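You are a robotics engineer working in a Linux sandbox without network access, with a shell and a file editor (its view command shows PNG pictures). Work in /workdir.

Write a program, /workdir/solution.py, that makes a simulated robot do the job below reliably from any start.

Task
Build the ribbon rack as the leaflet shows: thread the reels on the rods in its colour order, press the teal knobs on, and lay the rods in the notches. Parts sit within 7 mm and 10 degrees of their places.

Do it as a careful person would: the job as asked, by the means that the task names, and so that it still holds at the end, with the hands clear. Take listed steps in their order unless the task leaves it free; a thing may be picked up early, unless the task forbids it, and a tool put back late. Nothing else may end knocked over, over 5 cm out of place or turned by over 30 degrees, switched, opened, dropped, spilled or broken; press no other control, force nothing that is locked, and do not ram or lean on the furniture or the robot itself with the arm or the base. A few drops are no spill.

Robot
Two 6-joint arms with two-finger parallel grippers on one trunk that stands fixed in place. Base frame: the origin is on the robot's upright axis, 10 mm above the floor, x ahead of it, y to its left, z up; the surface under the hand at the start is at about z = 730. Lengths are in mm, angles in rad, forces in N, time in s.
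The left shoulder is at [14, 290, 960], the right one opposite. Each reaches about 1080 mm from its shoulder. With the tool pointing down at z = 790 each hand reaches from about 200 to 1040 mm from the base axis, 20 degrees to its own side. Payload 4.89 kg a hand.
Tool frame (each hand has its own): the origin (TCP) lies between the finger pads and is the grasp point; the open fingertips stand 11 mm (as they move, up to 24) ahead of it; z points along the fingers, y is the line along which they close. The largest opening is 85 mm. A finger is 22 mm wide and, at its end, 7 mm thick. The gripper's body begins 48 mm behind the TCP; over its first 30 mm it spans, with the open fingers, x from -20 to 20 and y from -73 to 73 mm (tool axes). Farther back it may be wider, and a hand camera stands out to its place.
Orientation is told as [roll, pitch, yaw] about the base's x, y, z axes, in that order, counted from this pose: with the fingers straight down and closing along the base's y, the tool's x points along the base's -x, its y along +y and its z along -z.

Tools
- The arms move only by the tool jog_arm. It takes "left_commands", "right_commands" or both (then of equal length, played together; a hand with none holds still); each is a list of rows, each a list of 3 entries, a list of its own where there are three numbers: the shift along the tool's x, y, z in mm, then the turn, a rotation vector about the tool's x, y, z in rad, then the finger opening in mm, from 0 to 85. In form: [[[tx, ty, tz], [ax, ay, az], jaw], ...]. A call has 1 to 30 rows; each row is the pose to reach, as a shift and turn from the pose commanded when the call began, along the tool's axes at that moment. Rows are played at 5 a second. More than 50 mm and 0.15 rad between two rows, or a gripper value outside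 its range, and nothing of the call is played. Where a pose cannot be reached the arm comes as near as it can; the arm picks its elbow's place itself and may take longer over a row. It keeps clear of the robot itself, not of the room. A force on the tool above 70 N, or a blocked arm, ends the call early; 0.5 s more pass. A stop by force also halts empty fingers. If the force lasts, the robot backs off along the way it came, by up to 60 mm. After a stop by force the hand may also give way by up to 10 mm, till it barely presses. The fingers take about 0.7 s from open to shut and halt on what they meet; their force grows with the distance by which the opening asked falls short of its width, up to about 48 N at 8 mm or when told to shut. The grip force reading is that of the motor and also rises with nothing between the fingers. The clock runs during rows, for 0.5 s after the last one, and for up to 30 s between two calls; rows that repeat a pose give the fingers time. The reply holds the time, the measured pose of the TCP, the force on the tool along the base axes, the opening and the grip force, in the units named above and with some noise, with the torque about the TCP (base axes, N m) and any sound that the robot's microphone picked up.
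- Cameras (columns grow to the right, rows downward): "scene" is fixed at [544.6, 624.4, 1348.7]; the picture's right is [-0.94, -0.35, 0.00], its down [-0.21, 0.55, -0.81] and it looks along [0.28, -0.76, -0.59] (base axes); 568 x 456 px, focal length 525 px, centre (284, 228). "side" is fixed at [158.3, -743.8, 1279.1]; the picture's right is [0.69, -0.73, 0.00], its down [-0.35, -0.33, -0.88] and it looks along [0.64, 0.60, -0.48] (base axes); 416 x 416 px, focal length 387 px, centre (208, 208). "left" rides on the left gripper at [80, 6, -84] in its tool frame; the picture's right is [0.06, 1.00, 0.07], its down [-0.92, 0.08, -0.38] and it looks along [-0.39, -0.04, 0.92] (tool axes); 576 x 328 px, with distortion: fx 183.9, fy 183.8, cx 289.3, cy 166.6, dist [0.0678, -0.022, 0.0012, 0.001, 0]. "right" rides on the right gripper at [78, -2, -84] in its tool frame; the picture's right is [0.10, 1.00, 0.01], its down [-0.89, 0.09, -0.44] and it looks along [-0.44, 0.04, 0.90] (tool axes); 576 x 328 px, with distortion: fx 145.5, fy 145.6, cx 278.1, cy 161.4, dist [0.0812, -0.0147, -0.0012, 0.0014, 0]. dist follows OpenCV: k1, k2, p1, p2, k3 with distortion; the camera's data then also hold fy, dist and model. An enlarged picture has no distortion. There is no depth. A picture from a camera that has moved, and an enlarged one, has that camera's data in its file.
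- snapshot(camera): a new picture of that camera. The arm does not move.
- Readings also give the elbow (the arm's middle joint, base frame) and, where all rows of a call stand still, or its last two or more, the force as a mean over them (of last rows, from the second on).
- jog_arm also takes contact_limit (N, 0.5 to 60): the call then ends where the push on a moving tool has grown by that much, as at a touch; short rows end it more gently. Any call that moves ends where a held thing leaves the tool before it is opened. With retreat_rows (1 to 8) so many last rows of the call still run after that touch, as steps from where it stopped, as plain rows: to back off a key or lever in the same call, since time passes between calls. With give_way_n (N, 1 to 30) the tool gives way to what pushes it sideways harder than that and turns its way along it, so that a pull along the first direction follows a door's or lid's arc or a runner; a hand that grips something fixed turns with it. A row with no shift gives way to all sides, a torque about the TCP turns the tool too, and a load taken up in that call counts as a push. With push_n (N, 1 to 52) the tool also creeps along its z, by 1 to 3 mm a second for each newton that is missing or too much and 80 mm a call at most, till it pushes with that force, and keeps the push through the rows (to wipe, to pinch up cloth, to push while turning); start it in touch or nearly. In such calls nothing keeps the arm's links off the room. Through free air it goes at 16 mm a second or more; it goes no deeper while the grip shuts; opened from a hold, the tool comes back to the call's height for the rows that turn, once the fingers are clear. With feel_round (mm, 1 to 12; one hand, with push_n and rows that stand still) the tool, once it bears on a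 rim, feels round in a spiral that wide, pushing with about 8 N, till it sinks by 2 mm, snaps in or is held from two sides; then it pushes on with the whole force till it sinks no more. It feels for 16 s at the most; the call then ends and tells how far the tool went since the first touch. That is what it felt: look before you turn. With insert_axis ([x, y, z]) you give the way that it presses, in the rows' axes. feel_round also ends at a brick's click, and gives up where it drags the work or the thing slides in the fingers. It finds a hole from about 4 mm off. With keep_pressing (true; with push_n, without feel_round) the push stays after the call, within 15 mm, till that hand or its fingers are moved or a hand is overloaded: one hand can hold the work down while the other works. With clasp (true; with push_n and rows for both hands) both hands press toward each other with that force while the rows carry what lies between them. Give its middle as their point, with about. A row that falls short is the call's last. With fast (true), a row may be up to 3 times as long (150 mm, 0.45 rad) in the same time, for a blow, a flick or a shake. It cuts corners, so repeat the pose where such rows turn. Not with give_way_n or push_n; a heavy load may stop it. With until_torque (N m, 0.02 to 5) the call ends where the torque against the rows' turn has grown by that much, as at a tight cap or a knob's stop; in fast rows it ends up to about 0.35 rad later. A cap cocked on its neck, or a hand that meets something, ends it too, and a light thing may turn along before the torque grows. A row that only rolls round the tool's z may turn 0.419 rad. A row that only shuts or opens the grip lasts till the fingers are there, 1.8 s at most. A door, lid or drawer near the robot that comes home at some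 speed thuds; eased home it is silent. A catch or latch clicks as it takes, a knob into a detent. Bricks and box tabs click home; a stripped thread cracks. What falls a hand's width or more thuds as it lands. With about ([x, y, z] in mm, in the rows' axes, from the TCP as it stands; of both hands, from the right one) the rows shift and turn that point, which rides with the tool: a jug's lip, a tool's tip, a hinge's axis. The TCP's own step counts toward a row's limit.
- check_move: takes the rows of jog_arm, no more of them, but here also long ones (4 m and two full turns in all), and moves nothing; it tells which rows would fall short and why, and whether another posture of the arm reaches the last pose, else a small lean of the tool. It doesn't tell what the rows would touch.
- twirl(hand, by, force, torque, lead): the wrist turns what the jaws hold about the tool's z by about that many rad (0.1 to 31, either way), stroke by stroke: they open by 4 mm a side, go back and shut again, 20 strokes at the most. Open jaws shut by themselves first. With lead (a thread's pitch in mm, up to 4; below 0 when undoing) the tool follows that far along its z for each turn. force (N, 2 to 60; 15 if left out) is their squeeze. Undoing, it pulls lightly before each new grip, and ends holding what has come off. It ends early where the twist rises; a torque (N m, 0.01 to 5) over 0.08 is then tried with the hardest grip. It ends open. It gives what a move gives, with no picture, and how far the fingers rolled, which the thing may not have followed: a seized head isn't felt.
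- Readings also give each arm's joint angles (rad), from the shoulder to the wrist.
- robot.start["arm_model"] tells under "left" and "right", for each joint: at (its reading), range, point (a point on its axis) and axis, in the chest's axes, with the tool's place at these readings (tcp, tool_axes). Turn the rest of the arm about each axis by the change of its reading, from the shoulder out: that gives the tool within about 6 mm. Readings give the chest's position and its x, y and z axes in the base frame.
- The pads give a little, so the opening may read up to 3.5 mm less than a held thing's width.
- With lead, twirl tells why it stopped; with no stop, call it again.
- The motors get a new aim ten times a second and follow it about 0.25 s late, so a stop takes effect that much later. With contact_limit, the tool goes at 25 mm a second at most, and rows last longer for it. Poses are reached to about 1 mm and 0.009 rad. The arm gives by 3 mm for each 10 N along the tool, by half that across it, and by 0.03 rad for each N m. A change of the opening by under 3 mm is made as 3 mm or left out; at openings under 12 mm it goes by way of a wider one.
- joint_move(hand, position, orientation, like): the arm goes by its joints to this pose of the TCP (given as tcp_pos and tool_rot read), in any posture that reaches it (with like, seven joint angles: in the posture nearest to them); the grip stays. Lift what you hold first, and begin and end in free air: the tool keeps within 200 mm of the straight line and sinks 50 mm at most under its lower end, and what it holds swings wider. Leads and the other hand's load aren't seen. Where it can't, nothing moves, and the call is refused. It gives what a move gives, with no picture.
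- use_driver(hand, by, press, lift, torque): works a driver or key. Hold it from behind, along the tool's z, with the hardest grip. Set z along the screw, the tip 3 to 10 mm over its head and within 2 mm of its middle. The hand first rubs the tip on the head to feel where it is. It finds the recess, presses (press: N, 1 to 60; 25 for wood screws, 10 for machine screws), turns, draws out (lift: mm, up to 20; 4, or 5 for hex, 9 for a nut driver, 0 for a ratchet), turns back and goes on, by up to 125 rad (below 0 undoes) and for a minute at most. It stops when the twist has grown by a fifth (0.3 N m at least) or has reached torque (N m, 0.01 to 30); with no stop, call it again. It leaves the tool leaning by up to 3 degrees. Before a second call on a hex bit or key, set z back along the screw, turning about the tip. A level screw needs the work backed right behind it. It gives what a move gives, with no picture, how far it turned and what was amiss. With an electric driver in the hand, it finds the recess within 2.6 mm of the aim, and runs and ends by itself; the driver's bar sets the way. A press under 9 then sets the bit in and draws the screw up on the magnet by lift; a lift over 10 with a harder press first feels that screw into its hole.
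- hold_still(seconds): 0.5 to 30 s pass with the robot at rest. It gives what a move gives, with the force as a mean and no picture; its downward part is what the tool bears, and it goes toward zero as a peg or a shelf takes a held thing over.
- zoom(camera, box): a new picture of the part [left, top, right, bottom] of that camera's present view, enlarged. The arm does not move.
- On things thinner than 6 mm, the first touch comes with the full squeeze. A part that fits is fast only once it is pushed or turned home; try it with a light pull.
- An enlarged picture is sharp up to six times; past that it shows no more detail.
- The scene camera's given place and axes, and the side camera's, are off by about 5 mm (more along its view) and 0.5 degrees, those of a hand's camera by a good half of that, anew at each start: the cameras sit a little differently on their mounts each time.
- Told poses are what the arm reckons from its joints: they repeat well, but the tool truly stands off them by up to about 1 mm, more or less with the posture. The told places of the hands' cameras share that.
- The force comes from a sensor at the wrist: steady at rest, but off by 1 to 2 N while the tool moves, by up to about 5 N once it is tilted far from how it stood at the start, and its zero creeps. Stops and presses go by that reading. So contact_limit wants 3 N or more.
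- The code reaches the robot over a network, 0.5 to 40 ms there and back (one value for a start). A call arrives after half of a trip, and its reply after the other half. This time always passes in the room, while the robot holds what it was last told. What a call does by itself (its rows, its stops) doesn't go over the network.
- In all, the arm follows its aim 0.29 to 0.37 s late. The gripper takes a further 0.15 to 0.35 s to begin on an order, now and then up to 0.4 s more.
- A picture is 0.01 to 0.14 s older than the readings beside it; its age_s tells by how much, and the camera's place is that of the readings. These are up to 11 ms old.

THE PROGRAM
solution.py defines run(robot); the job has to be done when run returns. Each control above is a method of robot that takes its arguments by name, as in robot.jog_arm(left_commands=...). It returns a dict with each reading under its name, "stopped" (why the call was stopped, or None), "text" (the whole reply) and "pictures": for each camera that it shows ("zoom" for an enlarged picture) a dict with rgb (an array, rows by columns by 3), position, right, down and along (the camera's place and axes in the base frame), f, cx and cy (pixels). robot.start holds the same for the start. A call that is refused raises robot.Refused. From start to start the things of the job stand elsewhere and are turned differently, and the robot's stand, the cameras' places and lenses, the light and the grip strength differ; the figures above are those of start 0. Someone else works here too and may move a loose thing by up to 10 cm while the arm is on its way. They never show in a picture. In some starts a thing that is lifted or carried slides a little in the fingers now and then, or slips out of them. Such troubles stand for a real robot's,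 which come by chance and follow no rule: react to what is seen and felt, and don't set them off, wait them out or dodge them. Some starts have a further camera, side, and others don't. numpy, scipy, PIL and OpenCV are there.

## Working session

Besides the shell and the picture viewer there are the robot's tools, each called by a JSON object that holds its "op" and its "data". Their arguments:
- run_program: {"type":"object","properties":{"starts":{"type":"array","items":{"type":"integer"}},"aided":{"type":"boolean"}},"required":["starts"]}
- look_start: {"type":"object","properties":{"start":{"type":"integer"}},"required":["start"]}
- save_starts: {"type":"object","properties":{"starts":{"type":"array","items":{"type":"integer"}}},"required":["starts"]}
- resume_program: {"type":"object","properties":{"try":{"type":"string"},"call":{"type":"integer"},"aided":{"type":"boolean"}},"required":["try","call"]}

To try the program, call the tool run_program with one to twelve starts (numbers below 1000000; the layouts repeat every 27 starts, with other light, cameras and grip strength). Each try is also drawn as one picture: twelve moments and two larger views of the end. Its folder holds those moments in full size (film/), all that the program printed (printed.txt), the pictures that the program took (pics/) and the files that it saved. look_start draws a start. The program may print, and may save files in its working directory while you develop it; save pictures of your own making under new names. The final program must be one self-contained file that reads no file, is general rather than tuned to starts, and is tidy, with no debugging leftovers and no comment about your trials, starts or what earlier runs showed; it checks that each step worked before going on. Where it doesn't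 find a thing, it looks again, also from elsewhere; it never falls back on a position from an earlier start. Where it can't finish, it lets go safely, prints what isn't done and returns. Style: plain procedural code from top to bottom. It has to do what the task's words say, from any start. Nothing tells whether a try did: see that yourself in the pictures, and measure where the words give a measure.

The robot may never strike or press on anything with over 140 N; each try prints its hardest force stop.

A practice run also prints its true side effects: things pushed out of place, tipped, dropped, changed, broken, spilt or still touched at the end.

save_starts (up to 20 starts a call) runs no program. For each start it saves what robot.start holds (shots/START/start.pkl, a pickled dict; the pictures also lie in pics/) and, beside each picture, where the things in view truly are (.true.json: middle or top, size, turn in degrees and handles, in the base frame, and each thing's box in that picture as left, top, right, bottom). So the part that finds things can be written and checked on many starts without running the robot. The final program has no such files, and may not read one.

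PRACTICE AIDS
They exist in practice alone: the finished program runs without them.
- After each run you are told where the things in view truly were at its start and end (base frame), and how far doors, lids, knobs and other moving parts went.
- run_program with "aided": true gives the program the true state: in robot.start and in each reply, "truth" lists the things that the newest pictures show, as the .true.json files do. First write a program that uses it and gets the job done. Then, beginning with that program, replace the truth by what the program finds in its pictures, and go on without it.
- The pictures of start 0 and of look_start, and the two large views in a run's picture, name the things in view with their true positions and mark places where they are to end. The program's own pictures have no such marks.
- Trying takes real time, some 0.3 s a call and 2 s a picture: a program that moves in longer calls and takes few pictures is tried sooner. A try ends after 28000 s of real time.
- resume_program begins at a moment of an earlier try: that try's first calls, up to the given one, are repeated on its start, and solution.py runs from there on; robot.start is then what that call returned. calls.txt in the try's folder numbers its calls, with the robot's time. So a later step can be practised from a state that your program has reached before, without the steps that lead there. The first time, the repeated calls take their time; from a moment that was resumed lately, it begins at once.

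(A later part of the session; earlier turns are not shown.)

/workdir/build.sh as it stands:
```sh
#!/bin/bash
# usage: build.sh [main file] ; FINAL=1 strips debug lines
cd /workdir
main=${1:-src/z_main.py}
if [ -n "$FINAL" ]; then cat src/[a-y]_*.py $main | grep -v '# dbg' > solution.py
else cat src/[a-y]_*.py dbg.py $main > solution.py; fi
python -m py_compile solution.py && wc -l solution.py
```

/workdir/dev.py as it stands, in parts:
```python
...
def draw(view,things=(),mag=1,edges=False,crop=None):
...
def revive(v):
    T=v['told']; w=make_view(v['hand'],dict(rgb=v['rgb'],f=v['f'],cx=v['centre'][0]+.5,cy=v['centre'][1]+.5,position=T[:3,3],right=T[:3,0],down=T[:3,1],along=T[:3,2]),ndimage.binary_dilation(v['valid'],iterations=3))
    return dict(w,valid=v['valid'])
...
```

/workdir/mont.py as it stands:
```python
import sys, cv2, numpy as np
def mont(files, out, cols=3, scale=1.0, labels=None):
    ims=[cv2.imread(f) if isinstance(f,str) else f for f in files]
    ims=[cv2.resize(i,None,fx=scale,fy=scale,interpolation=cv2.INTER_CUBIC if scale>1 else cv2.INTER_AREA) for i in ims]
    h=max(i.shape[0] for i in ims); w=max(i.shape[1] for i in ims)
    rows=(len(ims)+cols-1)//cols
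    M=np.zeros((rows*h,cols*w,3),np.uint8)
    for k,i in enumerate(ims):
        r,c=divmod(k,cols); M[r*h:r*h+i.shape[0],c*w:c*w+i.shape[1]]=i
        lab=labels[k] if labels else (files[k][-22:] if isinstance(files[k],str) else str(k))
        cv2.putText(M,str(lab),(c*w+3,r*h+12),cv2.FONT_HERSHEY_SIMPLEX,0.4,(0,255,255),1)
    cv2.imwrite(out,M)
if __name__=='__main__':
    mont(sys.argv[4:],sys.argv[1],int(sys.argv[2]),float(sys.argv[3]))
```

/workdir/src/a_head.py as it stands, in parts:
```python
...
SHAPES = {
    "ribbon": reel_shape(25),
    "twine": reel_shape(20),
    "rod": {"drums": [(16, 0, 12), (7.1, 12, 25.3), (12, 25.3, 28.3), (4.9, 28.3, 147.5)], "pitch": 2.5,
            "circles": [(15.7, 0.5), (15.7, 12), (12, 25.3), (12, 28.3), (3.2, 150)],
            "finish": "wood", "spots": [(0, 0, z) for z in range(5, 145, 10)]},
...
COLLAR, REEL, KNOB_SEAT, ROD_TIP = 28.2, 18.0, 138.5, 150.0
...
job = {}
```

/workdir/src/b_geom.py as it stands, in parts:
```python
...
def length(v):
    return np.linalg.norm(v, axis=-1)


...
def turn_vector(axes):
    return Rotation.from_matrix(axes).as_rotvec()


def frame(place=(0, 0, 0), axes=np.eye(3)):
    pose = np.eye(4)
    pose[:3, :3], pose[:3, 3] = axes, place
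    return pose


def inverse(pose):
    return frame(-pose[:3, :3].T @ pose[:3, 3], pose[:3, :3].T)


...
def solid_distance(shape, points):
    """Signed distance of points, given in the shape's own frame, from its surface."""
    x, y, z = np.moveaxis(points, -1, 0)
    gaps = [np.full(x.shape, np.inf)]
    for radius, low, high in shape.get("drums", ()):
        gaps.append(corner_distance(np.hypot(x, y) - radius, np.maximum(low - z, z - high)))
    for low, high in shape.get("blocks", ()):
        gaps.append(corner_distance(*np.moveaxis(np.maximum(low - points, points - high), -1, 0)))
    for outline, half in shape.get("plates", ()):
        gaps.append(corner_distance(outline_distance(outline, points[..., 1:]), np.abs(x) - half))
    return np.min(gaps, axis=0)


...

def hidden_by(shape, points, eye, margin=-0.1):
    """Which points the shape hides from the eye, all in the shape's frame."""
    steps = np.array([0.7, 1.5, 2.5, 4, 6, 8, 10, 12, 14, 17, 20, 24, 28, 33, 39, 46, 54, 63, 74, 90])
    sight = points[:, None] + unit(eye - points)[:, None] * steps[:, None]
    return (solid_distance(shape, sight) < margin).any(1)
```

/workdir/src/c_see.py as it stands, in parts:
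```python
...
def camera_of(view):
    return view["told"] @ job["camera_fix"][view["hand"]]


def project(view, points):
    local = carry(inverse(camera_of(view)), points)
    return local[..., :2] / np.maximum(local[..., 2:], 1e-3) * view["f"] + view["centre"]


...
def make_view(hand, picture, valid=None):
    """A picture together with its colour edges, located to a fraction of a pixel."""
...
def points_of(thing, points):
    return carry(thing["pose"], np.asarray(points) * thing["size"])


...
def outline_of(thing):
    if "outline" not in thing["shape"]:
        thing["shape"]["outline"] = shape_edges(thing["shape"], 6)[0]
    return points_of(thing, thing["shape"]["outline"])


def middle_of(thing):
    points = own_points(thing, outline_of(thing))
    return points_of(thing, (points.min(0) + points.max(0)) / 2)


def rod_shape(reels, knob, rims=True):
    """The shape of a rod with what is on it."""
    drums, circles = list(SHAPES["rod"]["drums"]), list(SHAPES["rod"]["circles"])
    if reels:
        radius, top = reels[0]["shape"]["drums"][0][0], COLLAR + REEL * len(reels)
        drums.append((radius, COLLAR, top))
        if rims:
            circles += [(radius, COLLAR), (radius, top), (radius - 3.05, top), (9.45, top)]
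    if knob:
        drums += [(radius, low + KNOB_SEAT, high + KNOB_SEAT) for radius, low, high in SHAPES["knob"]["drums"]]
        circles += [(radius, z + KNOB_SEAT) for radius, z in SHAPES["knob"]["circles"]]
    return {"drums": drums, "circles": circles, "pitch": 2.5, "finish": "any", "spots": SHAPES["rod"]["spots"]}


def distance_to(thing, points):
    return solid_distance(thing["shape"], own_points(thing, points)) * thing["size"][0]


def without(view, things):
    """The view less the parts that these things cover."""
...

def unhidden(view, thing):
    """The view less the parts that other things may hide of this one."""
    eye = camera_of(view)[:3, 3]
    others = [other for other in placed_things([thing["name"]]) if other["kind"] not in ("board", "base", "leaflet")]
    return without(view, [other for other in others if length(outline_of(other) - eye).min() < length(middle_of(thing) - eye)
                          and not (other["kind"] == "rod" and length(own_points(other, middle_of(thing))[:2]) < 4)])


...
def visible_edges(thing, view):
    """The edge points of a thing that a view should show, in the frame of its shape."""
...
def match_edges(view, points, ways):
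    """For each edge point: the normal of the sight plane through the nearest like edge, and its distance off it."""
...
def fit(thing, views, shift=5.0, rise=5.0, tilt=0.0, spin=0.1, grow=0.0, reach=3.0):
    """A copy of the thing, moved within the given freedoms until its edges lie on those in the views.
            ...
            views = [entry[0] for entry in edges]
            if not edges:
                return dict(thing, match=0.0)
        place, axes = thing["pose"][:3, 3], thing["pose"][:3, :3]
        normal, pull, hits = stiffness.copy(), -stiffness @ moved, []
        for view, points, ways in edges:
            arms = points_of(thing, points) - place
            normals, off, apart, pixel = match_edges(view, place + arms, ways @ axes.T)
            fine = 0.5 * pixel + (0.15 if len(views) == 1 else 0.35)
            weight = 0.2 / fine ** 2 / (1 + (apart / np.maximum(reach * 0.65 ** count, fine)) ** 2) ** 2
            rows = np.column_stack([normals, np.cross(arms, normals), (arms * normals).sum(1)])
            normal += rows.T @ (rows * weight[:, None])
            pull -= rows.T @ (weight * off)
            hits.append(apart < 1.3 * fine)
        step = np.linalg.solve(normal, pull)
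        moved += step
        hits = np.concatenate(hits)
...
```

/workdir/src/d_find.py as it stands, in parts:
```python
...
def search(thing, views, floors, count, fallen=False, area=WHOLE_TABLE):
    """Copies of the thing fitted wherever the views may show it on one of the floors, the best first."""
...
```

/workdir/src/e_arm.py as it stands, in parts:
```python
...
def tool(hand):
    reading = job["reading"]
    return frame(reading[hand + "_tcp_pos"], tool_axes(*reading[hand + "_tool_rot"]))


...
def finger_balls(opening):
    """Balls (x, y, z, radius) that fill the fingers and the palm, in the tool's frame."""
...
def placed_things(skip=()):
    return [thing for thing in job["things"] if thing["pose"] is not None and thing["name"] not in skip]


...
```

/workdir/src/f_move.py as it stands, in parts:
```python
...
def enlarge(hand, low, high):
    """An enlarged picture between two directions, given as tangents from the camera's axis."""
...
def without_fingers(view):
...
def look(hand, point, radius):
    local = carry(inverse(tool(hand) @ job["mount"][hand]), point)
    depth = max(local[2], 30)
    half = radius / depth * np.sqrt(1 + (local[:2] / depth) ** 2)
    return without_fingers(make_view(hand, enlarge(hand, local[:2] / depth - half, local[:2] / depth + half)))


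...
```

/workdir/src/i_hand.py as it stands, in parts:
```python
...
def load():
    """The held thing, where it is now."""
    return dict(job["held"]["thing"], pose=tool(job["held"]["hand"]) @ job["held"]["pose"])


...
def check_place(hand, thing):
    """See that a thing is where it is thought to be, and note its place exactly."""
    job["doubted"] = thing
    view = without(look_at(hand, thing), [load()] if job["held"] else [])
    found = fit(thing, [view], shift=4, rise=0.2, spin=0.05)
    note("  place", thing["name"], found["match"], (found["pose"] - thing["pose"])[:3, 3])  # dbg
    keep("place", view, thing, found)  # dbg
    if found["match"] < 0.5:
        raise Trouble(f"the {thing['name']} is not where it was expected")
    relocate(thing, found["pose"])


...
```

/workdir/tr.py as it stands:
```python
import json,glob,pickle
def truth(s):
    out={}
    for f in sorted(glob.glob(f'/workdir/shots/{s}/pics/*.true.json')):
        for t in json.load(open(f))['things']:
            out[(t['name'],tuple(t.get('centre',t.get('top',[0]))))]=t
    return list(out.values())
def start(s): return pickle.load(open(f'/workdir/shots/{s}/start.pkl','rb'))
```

```bash
cd /workdir && ./build.sh
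```

```text
1590 solution.py
```

{"op": "run_program", "data": {"starts": [0], "aided": true}}

```text
start 0: the program ran to its end; ended at 779 s after 553 calls; force stops 0; side effects: none; picture: runs/010_start0/film.png
truly, at the start (base frame, mm): ribbon rack base middle [790.0, -140.0, 739.0], turned 172.0 degrees; rack side middle [948.0, 135.0, 789.0], turned 91.0 degrees; reel rod middle [832.0, 160.0, 810.0], turned -26.0 degrees; pink twine reel middle [938.0, 228.0, 747.0], turned 130.0 degrees; yellow twine reel middle [784.0, 114.0, 747.0], turned 99.0 degrees; green twine reel middle [648.0, -452.0, 747.0], turned -145.0 degrees; blue twine reel middle [700.0, 208.0, 747.0], turned 101.0 degrees; purple twine reel middle [632.0, -397.0, 747.0], turned 147.0 degrees; red twine reel middle [920.0, -365.0, 747.0], turned 54.0 degrees; rack side middle [873.0, -442.0, 789.0], turned 75.0 degrees; reel rod middle [743.0, -554.0, 802.0], turned -53.0 degrees; blue ribbon reel middle [831.0, -332.0, 747.0], turned 95.0 degrees; red ribbon reel middle [825.0, 224.0, 747.0], turned -143.0 degrees; yellow ribbon reel middle [798.0, 44.0, 747.0], turned -44.0 degrees; purple ribbon reel middle [692.0, 111.0, 747.0], turned -115.0 degrees; pink ribbon reel middle [663.0, -297.0, 747.0], turned 108.0 degrees
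truly, at the end (base frame, mm): ribbon rack base middle [789.0, -140.0, 739.0], turned 172.0 degrees; rack side middle [727.0, -132.0, 784.0], turned -98.0 degrees; reel rod middle [803.0, -108.0, 786.0], turned -98.0 degrees; pink twine reel middle [839.0, -114.0, 785.0], turned 82.0 degrees; yellow twine reel middle [822.0, -111.0, 785.0], turned 82.0 degrees; green twine reel middle [802.0, -108.0, 785.0], turned -98.0 degrees; blue twine reel middle [785.0, -106.0, 785.0], turned -98.0 degrees; purple twine reel middle [767.0, -103.0, 785.0], turned 82.0 degrees; red twine reel middle [750.0, -101.0, 785.0], turned 82.0 degrees; rack side middle [851.0, -149.0, 784.0], turned -98.0 degrees; reel rod middle [795.0, -175.0, 819.0], turned 81.0 degrees; blue ribbon reel middle [831.0, -181.0, 818.0], turned -98.0 degrees; red ribbon reel middle [814.0, -178.0, 818.0], turned 82.0 degrees; yellow ribbon reel middle [794.0, -175.0, 818.0], turned -97.0 degrees; purple ribbon reel middle [777.0, -173.0, 818.0], turned -98.0 degrees; pink ribbon reel middle [759.0, -170.0, 818.0], turned -98.0 degrees
Trouble: the red ribbon reel is not where it was expected
Trouble: the ribbon rod is not where it was expected
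Trouble: the twine rod is not where it was expected
The ribbon rack is built.
```

View /workdir/runs/010_start0/film.png

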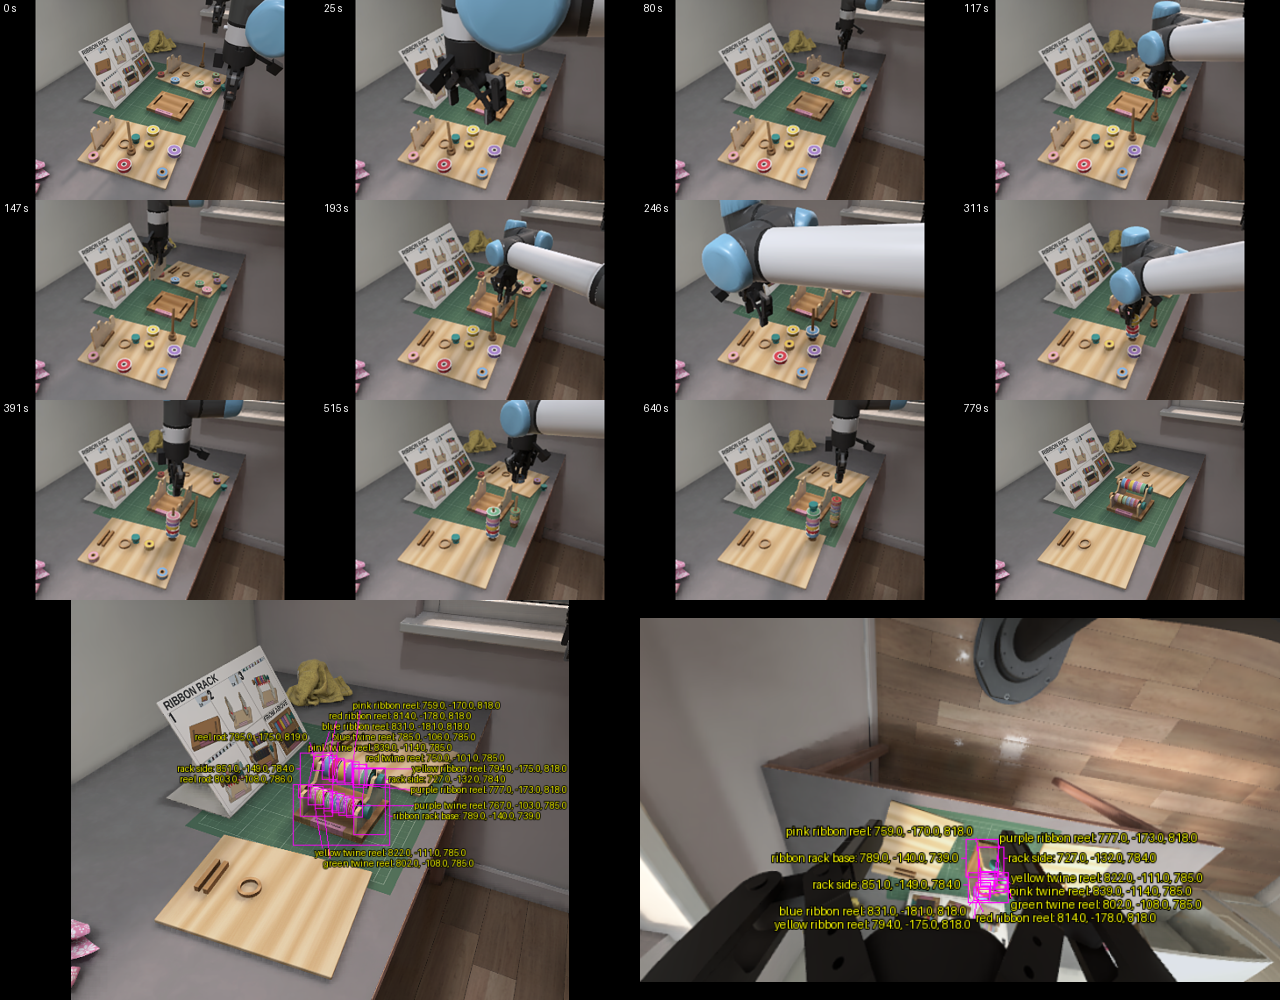

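```bash
cd /workdir; cp solution.py v/sol_010.py; cut -c1-150 runs/010_start0/log.txt | grep -v STEP | sed 's/  */ /g'
```

```text
 40.1 calibrated 17 95 0.12 [-1.85 -3.03 -5.76 4.07 -0.39 -2.11 -0.63 -0.2 -0.3 4.69 7.77 -1.6 ]
 40.1 kit 960.3 730.08 0.99
 40.1 stock [('base', (0.99, [790.0, -140.0, 747.0], 0)), ('first board', (0.7, [870.0, 134.0, 738.0], 0)), ('second board', (0.65, [799.0, -422.0, 7
 40.1 leaflet 0.91 ribbon ('blue', 'red', 'yellow', 'purple', 'pink', 'green') 4 4
 40.1 leaflet 0.91 twine ('pink', 'yellow', 'green', 'blue', 'purple', 'red') 4 4
 40.1 take ribbon rod right 0.27 [ 742.1 -554.14 729.12] 0.32 0.0
 74.3 place ribbon rod 0.86 [0.37 0.28 0. ]
 78.2 place ribbon rod 0.87 [ 0.12 -0.27 0.01]
 81.3 width 9.6 9.6 [-0.09 0.19 -0.32]
 88.5 load ribbon rod 0.79 [ 0.01 0.05 -0.05] [-0.05 0.25 -0. ]
 93.2 stop stopped in row 12 (right hand): the force on the tool changed by as much as was asked; the
 93.2 down [ 0.11 0.12 -1.56] [0.0, 0.2, 0.9]
 96.3 place ribbon rod 0.83 [-0.24 -1.17 -0. ]
 96.3 take twine rod left 0.3 [831.17 160.02 736.93] 0.14 0.0
 104.5 place twine rod 0.78 [-0.07 -0. -0. ]
 108.4 place twine rod 0.78 [-0.11 -0.01 -0. ]
 111.5 width 9.6 9.6 [-0. -0.53 -0.31]
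 117.2 load twine rod 0.76 [ 0.46 -0.35 0.11] [-0.06 -0.53 0. ]
 121.5 stop stopped in row 8 (left hand): the force on the tool changed by as much as was asked; the c
 121.5 down [-0.18 -0.55 1.04] [0.3, -0.2, 0.7]
 124.5 place twine rod 0.77 [-0.01 -0.12 0.01]
 124.5 take second side right 0.85 [ 873.12 -442.45 751.12] 0.03 0.0
 131.9 place second side 0.86 [ 0.34 0.35 -0.03]
 135.8 place second side 0.84 [0.19 0.37 0.03]
 139.1 width 7.6 7.68 [-0.12 -0.32 -0.57]
 148.2 load second side 0.73 [-0.19 -0.18 -0.46] [-0.11 -0.03 -0.02]
 148.2 place base 0.97 [ 0.08 0.29 -0.05]
 156.2 in [ 0.1 -0.32 -0.53] [0.2, -0.4, 2.2]
 159.3 place base 0.96 [-0.93 0.13 0.07]
 159.3 place second side 0.82 [ 0.45 0.04 -0.03]
 159.3 take first side left 4.07 [947.5 134.8 751.31] 0.22 -0.0
 168.2 place first side 0.79 [ 0.47 0.26 -0. ]
 171.9 place first side 0.74 [-0.1 -0.24 0. ]
 175.0 width 7.6 7.68 [0.37 0.22 0.37]
 184.9 load first side 0.69 [1.91 0.57 2.97] [-0.58 3.76 -0.48]
 184.9 place base 0.93 [ 0.15 -0.05 -0.01]
 191.7 stop stopped in row 14 (left hand): the force on the tool changed by as much as was asked; the 
 191.7 in [ 0.49 -0.61 1.68] [-0.9, 0.0, 1.8]
 194.8 place base 0.95 [ 0.1 0.07 -0.01]
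 194.8 place first side 0.91 [-0.45 -0.37 -0.04]
 194.8 take blue ribbon reel right 0.27 [ 831.23 -332.22 746.15] 0.39 0.0
 204.8 place blue ribbon reel 0.95 [ 0.45 0.01 -0.02]
 208.7 place blue ribbon reel 0.95 [ 0.3 -0.11 0.01]
 212.4 width 47.6 48.02 [ 0.77 -0.18 0.72]
 217.7 load blue ribbon reel 0.9 [0.78 0.05 0.67] [ 0.53 -0.01 -0.01]
 217.7 place ribbon rod 0.84 [-0.19 -0.08 -0.01]
 224.5 on [ 0.18 -0.08 0.15] [0.5, 0.5, 0.2]
 227.3 place blue ribbon reel 0.84 [ 0.29 1. -0.08]
 227.3 take red ribbon reel left 0.15 [823.92 224.25 746.13] 0.22 0.0
 235.7 place red ribbon reel 0.94 [ 0.36 -0.12 -0.03]
 239.4 place red ribbon reel 0.12 [ 0.33 -0.17 -0. ]
 239.4 TROUBLE the red ribbon reel is not where it was expected
 256.8 stock [('red ribbon reel', (0.94, [789.0, 176.0, 746.0], 0))]
 256.8 take red ribbon reel left 0.28 [789.15 176.01 746.13] 0.3 0.0
 264.5 place red ribbon reel 0.94 [ 0.22 -0.07 0.01]
 268.4 place red ribbon reel 0.9 [-0.18 -0.08 0.05]
 271.9 width 47.2 48.02 [0.14 0.17 0.27]
 277.0 load red ribbon reel 0.88 [ 0.17 -0.38 0.12] [-0.04 -0.2 -0. ]
 277.0 place ribbon rod 0.77 [-0.13 0.55 -0. ]
 283.6 on [-0.06 -0.07 0.11] [-0.2, -0.2, 0.8]
 286.6 place red ribbon reel 0.8 [ 0.22 0.96 -0.07]
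 286.6 take yellow ribbon reel left 1.08 [797.38 43.92 746.4 ] 0.24 0.0
 289.3 place yellow ribbon reel 0.94 [-0.06 0.21 -0.08]
 293.2 place yellow ribbon reel 0.93 [ 0.36 -0.28 0.02]
 296.9 width 47.6 48.02 [ 0.27 -0.46 0.33]
 301.2 load yellow ribbon reel 0.91 [ 0.47 -0.25 0.27] [-0.14 -0.05 0. ]
 301.2 place ribbon rod 0.68 [ 0.34 0.28 -0.01]
 311.1 on [ 0.21 -0.34 0.07] [-0.5, 0.3, 1.1]
 314.1 place yellow ribbon reel 0.79 [ 0.35 0.01 -0.08]
 314.1 take purple ribbon reel left 1.44 [691.44 111.12 746.01] 0.18 0.0
 318.5 place purple ribbon reel 0.95 [ 0.84 0.16 -0.01]
 322.1 place purple ribbon reel 0.91 [-0.02 0.05 0.03]
 325.9 width 46.8 48.02 [-0.17 0.21 0.13]
 331.7 load purple ribbon reel 0.91 [ 0.33 -0.37 -0.22] [ 0.15 -0.07 -0. ]
 331.7 place ribbon rod 0.8 [-0.01 -0.14 -0.04]
 341.6 on [ 0.3 -0.02 0.09] [-0.4, 0.3, 1.2]
 344.7 place purple ribbon reel 0.85 [-0.63 0.54 -0.1 ]
 344.7 take pink ribbon reel right 0.28 [ 662.79 -297.22 746.14] 0.15 0.0
 351.6 place pink ribbon reel 0.92 [ 0.52 -0.04 -0.01]
 355.5 place pink ribbon reel 0.93 [ 0.2 -0.23 0.07]
 359.4 width 47.6 48.02 [-0.55 -0.03 -0.24]
 364.5 load pink ribbon reel 0.87 [-0.46 0.01 -0.51] [-0.42 0.07 0. ]
 364.5 place ribbon rod 0.71 [-0.1 0.18 -0.04]
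 370.5 on [-0.1 0.57 -0.03] [0.0, 0.7, 0.2]
 373.5 place pink ribbon reel 0.88 [ 0.17 -0.23 -0.11]
 373.5 take green ribbon reel right 0.27 [ 708.53 -343.78 746.18] 0.39 0.0
 377.6 place green ribbon reel 0.91 [ 0.5 0.13 -0.01]
 381.5 place green ribbon reel 0.92 [ 0.43 -0.13 0.02]
 385.4 width 47.2 48.02 [0.34 0.42 0.37]
 390.7 load green ribbon reel 0.84 [0.38 0.04 0.22] [-0.2 -0.47 0. ]
 390.7 place ribbon rod 0.82 [ 0.05 -0.07 -0.07]
 399.2 on [-0.12 -0.47 -0.18] [0.4, 0.3, 0.6]
 402.2 place green ribbon reel 0.9 [-0.82 -0.57 -0.11]
 402.2 take pink twine reel left 0.57 [938.06 227.87 746.05] 0.27 0.0
 410.3 place pink twine reel 0.93 [-0.17 -0.37 -0.02]
 413.9 place pink twine reel 0.93 [-0.02 0.04 0. ]
 417.9 width 37.6 38.41 [0.06 0.17 0.11]
 423.1 load pink twine reel 0.86 [-0.03 -0.15 -0.19] [-0.01 -0.22 -0. ]
 423.1 place twine rod 0.82 [ 0.23 -0.12 0.01]
 434.7 on [0.25 0.11 0.21] [-0.8, -0.1, 0.2]
 437.8 place pink twine reel 0.83 [-0.26 0.53 -0.03]
 437.8 take yellow twine reel left 0.28 [783. 114.39 746.22] 0.52 0.0
 440.7 place yellow twine reel 0.94 [ 0.09 0.04 -0.02]
 444.6 place yellow twine reel 0.94 [ 0.24 -0.09 0. ]
 448.3 width 37.6 38.41 [ 0.49 -0.21 0.65]
 452.8 load yellow twine reel 0.85 [ 0.39 -0.1 0.65] [ 0.17 -0.03 0. ]
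 452.8 place twine rod 0.86 [ 0. 0.44 -0.01]
 462.4 on [-0.43 -0.21 0.48] [-0.2, 0.2, 0.3]
 465.7 place yellow twine reel 0.77 [-0.17 -1.38 -0.03]
 465.7 take green twine reel right 0.21 [ 647.35 -452.21 745.8 ] 0.79 0.0
 473.2 place green twine reel 0.95 [ 0.39 -0.36 0.05]
 477.1 place green twine reel 0.93 [ 0.41 -0.35 0.07]
 481.0 width 38.0 38.41 [0.14 0.02 0.23]
 486.5 load green twine reel 0.91 [ 0.74 -0.12 -0.25] [ 0.12 -0.53 0. ]
 486.5 place twine rod 0.82 [-0.11 -0.97 0. ]
 493.1 on [-0.31 0.16 0.09] [0.2, 0.3, 0.2]
 496.1 place green twine reel 0.79 [ 1.24 0.06 -0.03]
 496.1 take blue twine reel left 0.25 [699.38 208.51 746.49] 0.3 0.0
 503.1 place blue twine reel 0.94 [ 0.46 -0.08 -0.03]
 506.8 place blue twine reel 0.92 [-0.04 -0.18 -0.07]
 510.7 width 37.6 38.41 [-0.12 0.59 -0.45]
 515.4 load blue twine reel 0.89 [-0.34 -0.24 -0.4 ] [ 0.15 -0.05 -0. ]
 515.4 place twine rod 0.75 [ 0.76 0.07 -0.01]
 523.0 on [-0.01 0.55 -0.47] [0.3, 0.2, 0.8]
 526.0 place blue twine reel 0.79 [-0.49 0.59 -0.05]
 526.0 take purple twine reel right 0.13 [ 631.45 -397.25 746.04] 0.66 0.0
 533.0 place purple twine reel 0.95 [ 0.81 -0.1 0.02]
 536.9 place purple twine reel 0.93 [-0.28 -0.02 0.04]
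 540.6 width 37.2 38.41 [-0.1 0.64 0.04]
 545.7 load purple twine reel 0.9 [-0.39 0.03 -0.51] [ 0.27 -0.52 -0. ]
 545.7 place twine rod 0.78 [-0.02 0.47 -0. ]
 552.9 on [ 0.17 -0.23 -0.9 ] [-0.1, 0.2, 0.5]
 555.9 place purple twine reel 0.87 [-0.2 -0.26 -0.05]
 555.9 take red twine reel right 0.23 [ 919.82 -364.97 745.99] 0.21 0.0
 559.6 place red twine reel 0.94 [0.49 0.26 0.01]
 563.3 place red twine reel 0.93 [ 0.07 -0.28 0.04]
 567.3 width 38.0 38.41 [-0.43 0.32 -0.4 ]
 572.5 load red twine reel 0.88 [-0.39 0.13 -0.49] [-0.05 0.11 0. ]
 572.5 place twine rod 0.8 [-0.25 -0.05 -0.01]
 581.0 on [-0.12 0.23 0.11] [0.2, 0.4, 1.2]
 584.3 place red twine reel 0.88 [-0.39 0.11 -0.07]
 584.3 take first knob left 0.2 [838.13 108.77 736.99] 0.46 0.0
 591.4 place first knob 0.8 [ 0.37 0.15 -0. ]
 595.3 place first knob 0.84 [-0.03 0.06 0. ]
 598.6 width 30.4 30.73 [ 0.05 -0.4 0.21]
 602.7 load first knob 0.83 [ 0.14 -0.38 -0.01] [-0.05 -0.45 0. ]
 602.7 place ribbon rod 0.71 [-1.32 -0.4 -0.06]
 609.5 on [-0.91 -0.35 -0.11] [0.4, 0.2, 0.1]
 612.6 place first knob 0.85 [ 1.42 -0.19 0.02]
 614.9 place first knob 0.9 [-0.13 -0.11 0.02]
 618.6 stop stopped in row 9 (left hand): the force on the tool changed by as much as was asked; the c
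 620.0 ! heard: snap
 620.0 press 15 True [ 1.08 -0.78 -0.39] [-0.6, 0.1, 13.3]
 621.2 place first knob 0.57 [ 0.95 -0.04 0.01]
 621.2 take second knob right 0.14 [ 592.57 -353.07 729.84] 0.05 0.0
 627.4 place second knob 0.87 [ 0.23 -0.32 -0.01]
 631.0 place second knob 0.89 [ 0.74 0.27 -0. ]
 634.8 width 30.0 30.73 [-0.47 0.03 -0.23]
 639.6 load second knob 0.88 [-0.35 -0.26 0.04] [ 0.12 -0.53 0. ]
 639.6 place twine rod 0.77 [-0.6 -0.09 -0.03]
 644.5 on [0.21 0.36 0.61] [0.5, -0.2, 0.2]
 647.5 place second knob 0.82 [1.09 0.13 0.01]
 649.8 place second knob 0.83 [ 0.26 -0.12 0.01]
 656.2 stop stopped in row 7 (right hand): the force on the tool changed by as much as was asked; the 
 657.6 ! heard: snap
 657.6 press 15 True [1.09 1.18 0.29] [-0.1, 0.1, 14.4]
 658.9 place second knob 0.86 [ 1.56 -0.02 0.01]
 658.9 take ribbon rod right 1.52 [718.5 47.27 738.1 ] 0.0 -65.0
 666.0 place ribbon rod 0.59 [ 1.04 0.06 -0. ]
 669.9 place ribbon rod 0.55 [ 1.13 -0.07 0.08]
 673.9 width 47.6 48.02 [ 0.06 -0.62 0.23]
 683.0 load ribbon rod 0.56 [ 0.37 -0.44 2.07] [0.11 0.86 0.23]
 683.0 place base 0.94 [ 0.17 -0.09 0.02]
 688.7 load ribbon rod 0.54 [ 0.43 -0.37 0.4 ] [0.04 0.31 0.09]
 698.6 laid [ 0.2 0.18 -0.52] [0.5, -0.6, 0.5]
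 701.5 place ribbon rod 0.39 [ 0.32 -0.01 0. ]
 701.5 TROUBLE the ribbon rod is not where it was expected
 717.7 stock []
 717.7 take twine rod right 3.76 [664.95 -56.85 731.18] 0.12 -65.0
 722.6 place twine rod 0.61 [-0.43 -0.23 -0. ]
 726.5 place twine rod 0.67 [ 0.49 0.03 -0.02]
 730.2 width 37.6 38.41 [-0.55 0.42 -0.04]
 737.3 load twine rod 0.39 [-1.93 0.72 4.88] [-0.2 1.02 -0.03]
 737.3 place base 0.93 [ 0.16 -0.13 -0.02]
 742.6 load twine rod 0.49 [-0.65 1.38 4.7 ] [-0.13 1.54 -0.46]
 752.3 laid [ 0.34 -0.6 -0.58] [-0.2, -0.8, 0.1]
 755.5 place twine rod 0.32 [ 0.77 -0.04 -0.04]
 755.5 TROUBLE the twine rod is not where it was expected
 772.9 stock [('base', None)]
```

```bash
cd /workdir && cat >> dev.py <<'E'
def unslim(v):
    return revive(dict(v,rgb=cv2.imdecode(v['rgb'],1),valid=np.ones_like(cv2.imdecode(v['valid'],0),bool)))|dict(valid=cv2.imdecode(v['valid'],0)>0)
def stream(f):
    out=[]
    with open(f,'rb') as h:
        while True:
            try: out.append(pickle.load(h))
            except Exception: return out
def looks(run): return stream(glob.glob(f'/workdir/runs/{run}')[0]+'/looks.pkl')
def states(run): return stream(glob.glob(f'/workdir/runs/{run}')[0]+'/states.pkl')
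def use(run,t=1e9):
    job.update([s for s in states(run) if s['reading']['time']<=t][-1])
E
cat > lk.py <<'E'
from dev import *
# lk.py run time[:tag] ...
run=sys.argv[1]; use(run); L=looks(run); ims=[];labs=[]
for a in sys.argv[2:]:
    t,_,tag=a.partition(':')
    for l in L:
        if abs(l['time']-float(t))<0.3 and (tag in l['tag'] or tag in l['thing']['name']):
            v=unslim(l['view']); im=draw(v,[l['found']]); im[~v['valid']]=im[~v['valid']]//2+np.uint8([0,0,40])
            k=420/max(im.shape); ims.append(cv2.resize(im,None,fx=k,fy=k,interpolation=cv2.INTER_AREA if k<1 else cv2.INTER_CUBIC)); labs.append(f"{t} {l['tag']} {l['thing']['name']} {l['found']['match']:.2f}")
mont(ims,'v/a.png',3,labels=labs)
E
python lk.py 010_start0 184.9:load 148.2:load 666 669.9 683:load 701.5 737.3:load 755.5 621.2
```

```text
(no output)
```

View /workdir/v/a.png

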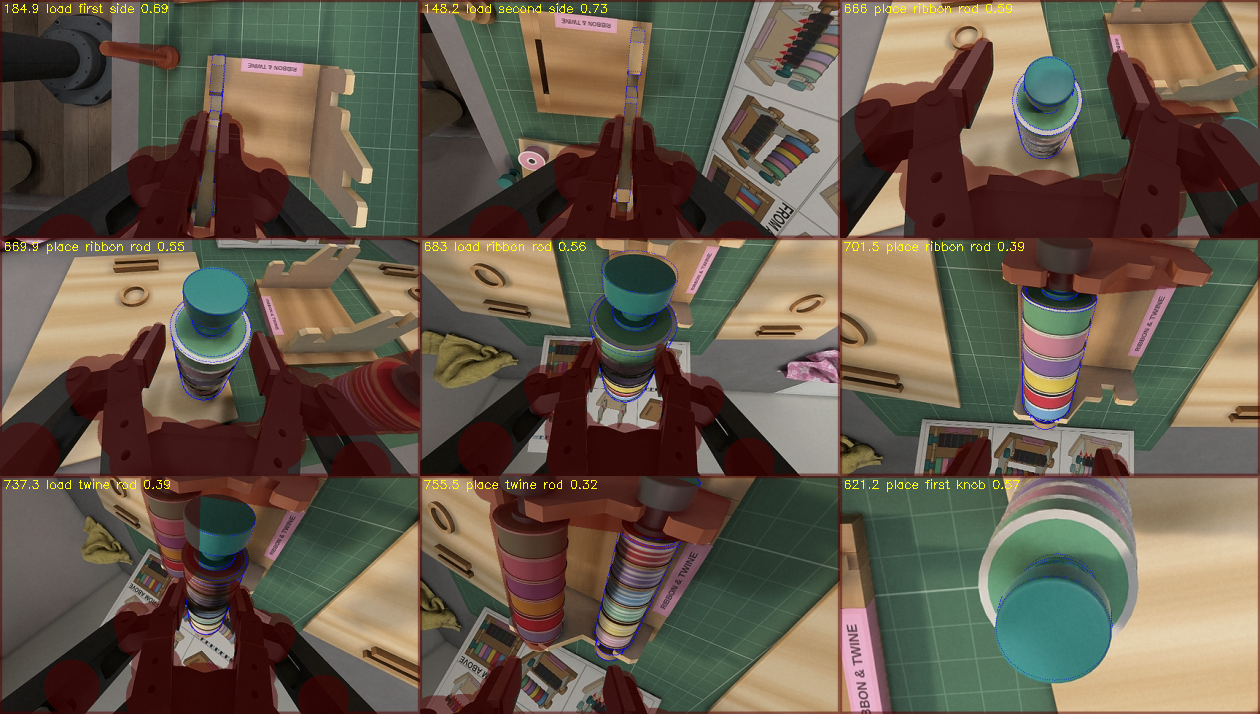

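```bash
cd /workdir && cat > t11.py <<'E'
from dev import *
use('010_start0'); L=looks('010_start0'); ims=[]
for l in L:
    if l['tag']=='load' and l['thing']['kind']=='side':
        v=unslim(l['view']); v['valid'][3:-3,3:-3]=True; print(v['rgb'].shape,v['f'])
        f=fit(l['thing'],[v],shift=1,rise=1,tilt=0.02,spin=0.02)
        print(f['match'],(inverse(l['thing']['pose'])@f['pose'])[:3,3],np.degrees(turn_vector((inverse(l['thing']['pose'])@f['pose'])[:3,:3])))
        f2=fit(l['found'],[v],shift=1,rise=1,tilt=0.02,spin=0.02); print(f2['match'])
        c=int(project(v,middle_of(f))[0]*1.5)
        for t in ([],[l['thing']],[l['found']]): ims.append(draw(v,t,1.5,edges=not t)[:,c-100:c+100])
mont(ims,'v/a.png',6)
E
python t11.py
```

```text
(326, 576, 3) 222.7
0.7692307692307693 [0.18 0.23 0.51] [0.08 0.1  0.02]
0.7482517482517482
(326, 576, 3) 264.2
0.4906832298136646 [-0.19  0.09  0.03] [-0.44  0.27 -0.33]
0.6337209302325582
```

View /workdir/v/a.png

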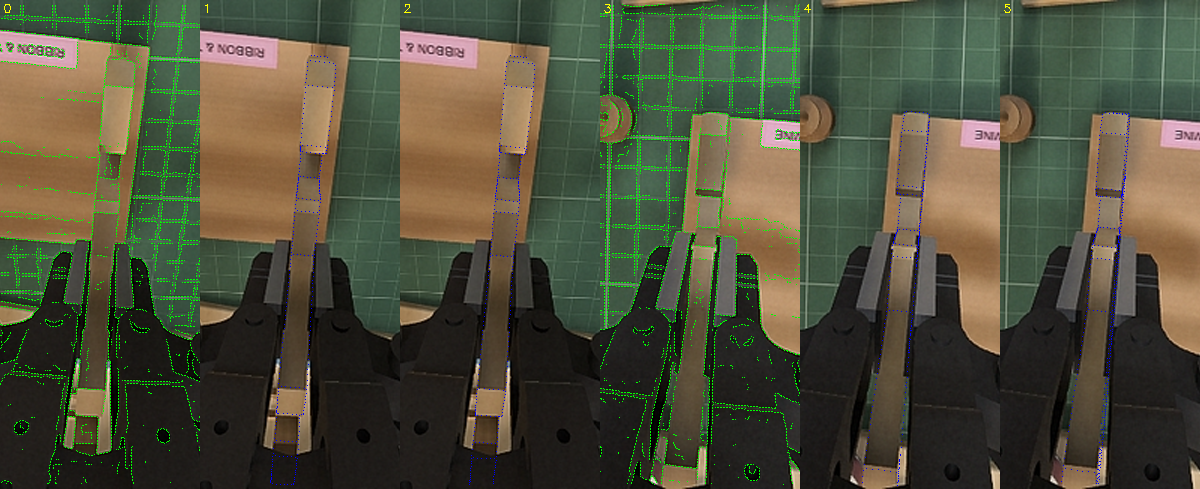

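```bash
cd /workdir && cat > ed.py <<'E'
def sub(f,a,b):
    f='/workdir/src/'+f if '/' not in f else f
    s=open(f).read(); assert s.count(a)==1,(f,a,s.count(a)); open(f,'w').write(s.replace(a,b))
def redef(f,name,new):
    import re
    f='/workdir/src/'+f
    s=open(f).read(); m=re.search(r'^def %s\(.*?(?=\n\n\n|\n\Z)'%name,s,re.S|re.M); assert m,name
    if new: s=s[:m.start()]+new.strip('\n')+s[m.end():]
    else: s=s[:m.start()-3]+s[m.end():]
    open(f,'w').write(s)
E
python - <<'E'
from ed import *
redef('c_see.py','unhidden','''
def unhidden(view, thing, extra=()):
    """The view less the spots where other things hide the edges of this one."""
    eye, valid = camera_of(view)[:3, 3], view["valid"].astype(np.uint8)
    points = points_of(thing, visible_edges(thing, view)[0])
    hidden, ranges = np.zeros(len(points), bool), length(eye - points)
    for other in placed_things([thing["name"]]) + list(extra):
        open_rays, along = np.nonzero(~hidden)[0], np.full(len(points), 3.0)
        for _ in range(16):
            if len(open_rays):
                gaps = distance_to(other, (points + (eye - points) * (along / ranges)[:, None])[open_rays])
                hidden[open_rays] = gaps < 0.2
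                along[open_rays] += np.maximum(gaps, 2)
                open_rays = np.nonzero(~hidden & (along < ranges))[0]
    for pixel, radius in zip(project(view, points[hidden]).astype(int), 1.8 * view["f"] / ranges[hidden]):
        cv2.circle(valid, pixel.tolist(), int(radius), 0, -1)
    return dict(view, valid=valid > 0)
''')
sub('b_geom.py','''    return np.min(gaps, axis=0)
''','''    if "balls" in shape:
        gaps.append((length(points[..., None, :] - shape["balls"][:, :3]) - shape["balls"][:, 3]).min(-1))
    return np.min(gaps, axis=0)
''')
sub('b_geom.py','''def hidden_by(shape, points, eye, margin=-0.1):
    """Which points the shape hides from the eye, all in the shape's frame."""
''','''def hidden_by(shape, points, eye):
    """Which points the shape hides from the eye, all in the shape's frame. A plate's face isn't seen at a glancing angle."""
    if "plates" in shape and abs(eye[0]) < 0.15 * length(eye):
        eye = eye * [0, 1, 1]
''')
sub('b_geom.py','sight) < margin)','sight) < -0.1)')
redef('c_see.py','rod_shape','''
def rod_shape(reels, knob):
    """The shape of a rod with the reels, which have some play, and perhaps the knob on it."""
    radius, top = reels[0]["shape"]["drums"][0][0], COLLAR + REEL * len(reels)
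    drums = SHAPES["rod"]["drums"] + [(radius, COLLAR, top)]
    circles = SHAPES["rod"]["circles"] + [(radius, COLLAR), (radius, top), (radius - 3.05, top), (9.45, top)]
    if knob:
        drums += [(radius, low + KNOB_SEAT, high + KNOB_SEAT) for radius, low, high in SHAPES["knob"]["drums"]]
        circles += [(radius, z + KNOB_SEAT) for radius, z in SHAPES["knob"]["circles"]]
    return {"drums": drums, "circles": circles, "pitch": 2.5, "play": 0.4, "finish": "any", "spots": SHAPES["rod"]["spots"]}
''')
sub('c_see.py','(0.15 if len(views) == 1 else 0.35)','(0.15 if len(views) == 1 else 0.35) + thing["shape"].get("play", 0)')
sub('f_move.py','return without_fingers(make_view(hand, enlarge(hand, local[:2] / depth - half, local[:2] / depth + half)))','return make_view(hand, enlarge(hand, local[:2] / depth - half, local[:2] / depth + half))')
redef('i_hand.py','look_at','''
def look_at(hand, thing, in_front=()):
    middle, balls = middle_of(thing), finger_balls(job["reading"][hand + "_width"]) - [0, 0, 0, 1.2]
    fingers = {"shape": {"balls": balls}, "pose": tool(hand), "size": np.ones(3)}
    return unhidden(look(hand, middle, length(outline_of(thing) - middle).max() + 12), thing, [fingers, *in_front])
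''')
sub('i_hand.py','view = without(look_at(hand, thing), [load()] if job["held"] else [])','view = look_at(hand, thing, [load()] if job["held"] else [])')
E
cat > t11.py <<'E'
from dev import *
run='010_start0'; L=looks(run); S=states(run); ims=[]
for l in L:
    if l['thing']['kind']=='side' or l['thing'].get('reels') and l['time']>560:
        job.update([s for s in S if s['reading']['time']<l['time']][-1])
        v=unslim(l['view']); v['valid'][3:-3,3:-3]=True; t=time.time()
        w={'side':8,'rod':2*l['thing']['shape'].get('drums',[0]*4+[[0]])[4][0]*.96}[l['thing']['kind']]+17*(l['tag']=='place')
        v=unhidden(v,l['thing'],[{"shape": {"balls": finger_balls(w)-[0,0,0,1.2]}, "pose": l['tool'], "size": np.ones(3)}]); t=time.time()-t
        f=fit(l['thing'],[v],shift=1,rise=1,tilt=0.02,spin=0.02) if l['tag']=='load' else fit(l['thing'],[v],shift=4, rise=0.2, spin=0.05)
        print(l['time'],l['tag'],l['thing']['name'],'%.2f %.2f'%(l['found']['match'],f['match']),(inverse(l['thing']['pose'])@f['pose'])[:3,3],np.degrees(turn_vector((inverse(l['thing']['pose'])@f['pose'])[:3,:3])),'%.2fs'%t)
        if l['time'] in (669.9,683,701.5,737.3,755.5,602.7):
            im=draw(v,[f]); ims.append(cv2.resize(im,None,fx=.75,fy=.75,interpolation=cv2.INTER_AREA))
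mont(ims,'v/a.png',3)
E
python t11.py
```

```text
131.9 place second side 0.86 0.86 [ 0.23  0.43 -0.03] [-0.  0. -0.] 0.01s
135.8 place second side 0.84 0.84 [0.08 0.41 0.03] [0.   0.   0.03] 0.01s
148.2 load second side 0.73 0.84 [0.18 0.19 0.46] [0.02 0.1  0.03] 0.01s
159.3 place second side 0.82 0.82 [-0.45 -0.11 -0.03] [ 0.   -0.    0.29] 0.01s
168.2 place first side 0.79 0.81 [ 0.53  0.26 -0.01] [-0.    0.   -0.16] 0.01s
171.9 place first side 0.74 0.74 [-0.09 -0.24  0.  ] [-0.    0.   -0.04] 0.01s
184.9 load first side 0.69 0.49 [-0.23  0.11  0.1 ] [-0.4   0.19  0.32] 0.01s
194.8 place first side 0.91 0.88 [ 0.34  0.42 -0.04] [ 0.   -0.   -0.19] 0.01s
572.5 place twine rod 0.80 0.80 [-0.25 -0.05 -0.01] [-0.    0.   -0.01] 0.01s
602.7 place ribbon rod 0.71 0.71 [-1.32 -0.4  -0.06] [ 0.   -0.    0.01] 0.01s
639.6 place twine rod 0.77 0.77 [-0.6  -0.09 -0.03] [-0.    0.   -0.01] 0.01s
666.0 place ribbon rod 0.59 0.59 [-0.99 -0.33 -0.  ] [-0.    0.    0.05] 0.01s
669.9 place ribbon rod 0.55 0.55 [-1.11 -0.22  0.08] [-0.   -0.    0.02] 0.01s
683.0 load ribbon rod 0.56 0.59 [-2.1  -0.42 -0.64] [-0.25  0.85  0.01] 0.01s
688.7 load ribbon rod 0.54 0.57 [-0.49 -0.37 -0.78] [-0.17 -0.04  0.  ] 0.01s
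701.5 place ribbon rod 0.39 0.54 [ 0.   -0.65 -1.64] [-0.11  0.   -0.  ] 0.01s
722.6 place twine rod 0.61 0.61 [-0.23  0.43 -0.  ] [ 0.    0.   -0.02] 0.01s
726.5 place twine rod 0.67 0.67 [ 0.03 -0.49 -0.02] [-0.   -0.    0.13] 0.01s
737.3 load twine rod 0.39 0.38 [-0.88  0.26 -0.51] [-0.07  0.48 -0.  ] 0.01s
742.6 load twine rod 0.49 0.51 [-1.36  0.56 -2.15] [ 0.12  0.63 -0.  ] 0.01s
755.5 place twine rod 0.32 0.45 [ 0.03  0.66 -0.08] [-0.21  0.   -0.  ] 0.01s
```

```bash
cd /workdir && cat >> dev.py <<'E'
def draw_hits(v,t,mag=1):
    im=draw(v,[],mag); p,w=visible_edges(t,v); P=points_of(t,p)
    if len(p):
        n,off,apart,px=match_edges(v,P,w@t['pose'][:3,:3].T); ok=apart<1.3*(.5*px+.15+t['shape'].get('play',0))
        for q,o in zip(((project(v,P)+.5)*mag).astype(int),ok): cv2.circle(im,q.tolist(),1,(0,255,0) if o else (0,0,255),-1)
    return im
E
sed -i "s/v=unslim(l\['view'\]); v\['valid'\]/l['thing']['shape']['play']=0.4*bool(l['thing'].get('reels')); v=unslim(l['view']); v['valid']/; s/in (669.9,683,701.5,737.3,755.5,602.7)/in (669.9,683,701.5,737.3,755.5,184.9)/; s/im=draw(v,\[f\]); ims.*/im=draw_hits(v,f,1.5); c=int(project(v,middle_of(f))[0]*1.5); ims.append(im[:,c-115:c+115])/" t11.py && python t11.py | tail -13
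```

```text
572.5 place twine rod 0.80 0.94 [-0.26 -0.06 -0.  ] [0. 0. 0.] 0.01s
602.7 place ribbon rod 0.71 0.85 [-1.28 -0.41 -0.03] [ 0.   -0.   -0.02] 0.01s
639.6 place twine rod 0.77 0.93 [-0.57 -0.12 -0.01] [-0. -0. -0.] 0.01s
666.0 place ribbon rod 0.59 0.79 [-1.2  -0.4   0.01] [-0.  0.  0.] 0.01s
669.9 place ribbon rod 0.55 0.86 [-0.96 -0.2   0.05] [-0. -0. -0.] 0.01s
683.0 load ribbon rod 0.56 0.82 [-1.45 -0.23 -0.67] [-0.16  0.55 -0.  ] 0.01s
688.7 load ribbon rod 0.54 0.82 [-0.47 -0.32 -0.26] [-0.14  0.11 -0.  ] 0.01s
701.5 place ribbon rod 0.39 0.70 [ 0.01 -0.66 -1.6 ] [-0.11  0.    0.  ] 0.01s
722.6 place twine rod 0.61 0.77 [-0.23  0.36 -0.  ] [ 0.    0.   -0.03] 0.01s
726.5 place twine rod 0.67 0.89 [ 0.1  -0.45 -0.01] [ 0.    0.   -0.01] 0.01s
737.3 load twine rod 0.39 0.73 [-0.48  0.15 -0.42] [-0.24 -0.12  0.  ] 0.01s
742.6 load twine rod 0.49 0.65 [-0.61  0.32 -0.35] [0.   0.18 0.  ] 0.01s
755.5 place twine rod 0.32 0.72 [ 0.02  0.83 -0.18] [-0.16  0.    0.  ] 0.01s
```

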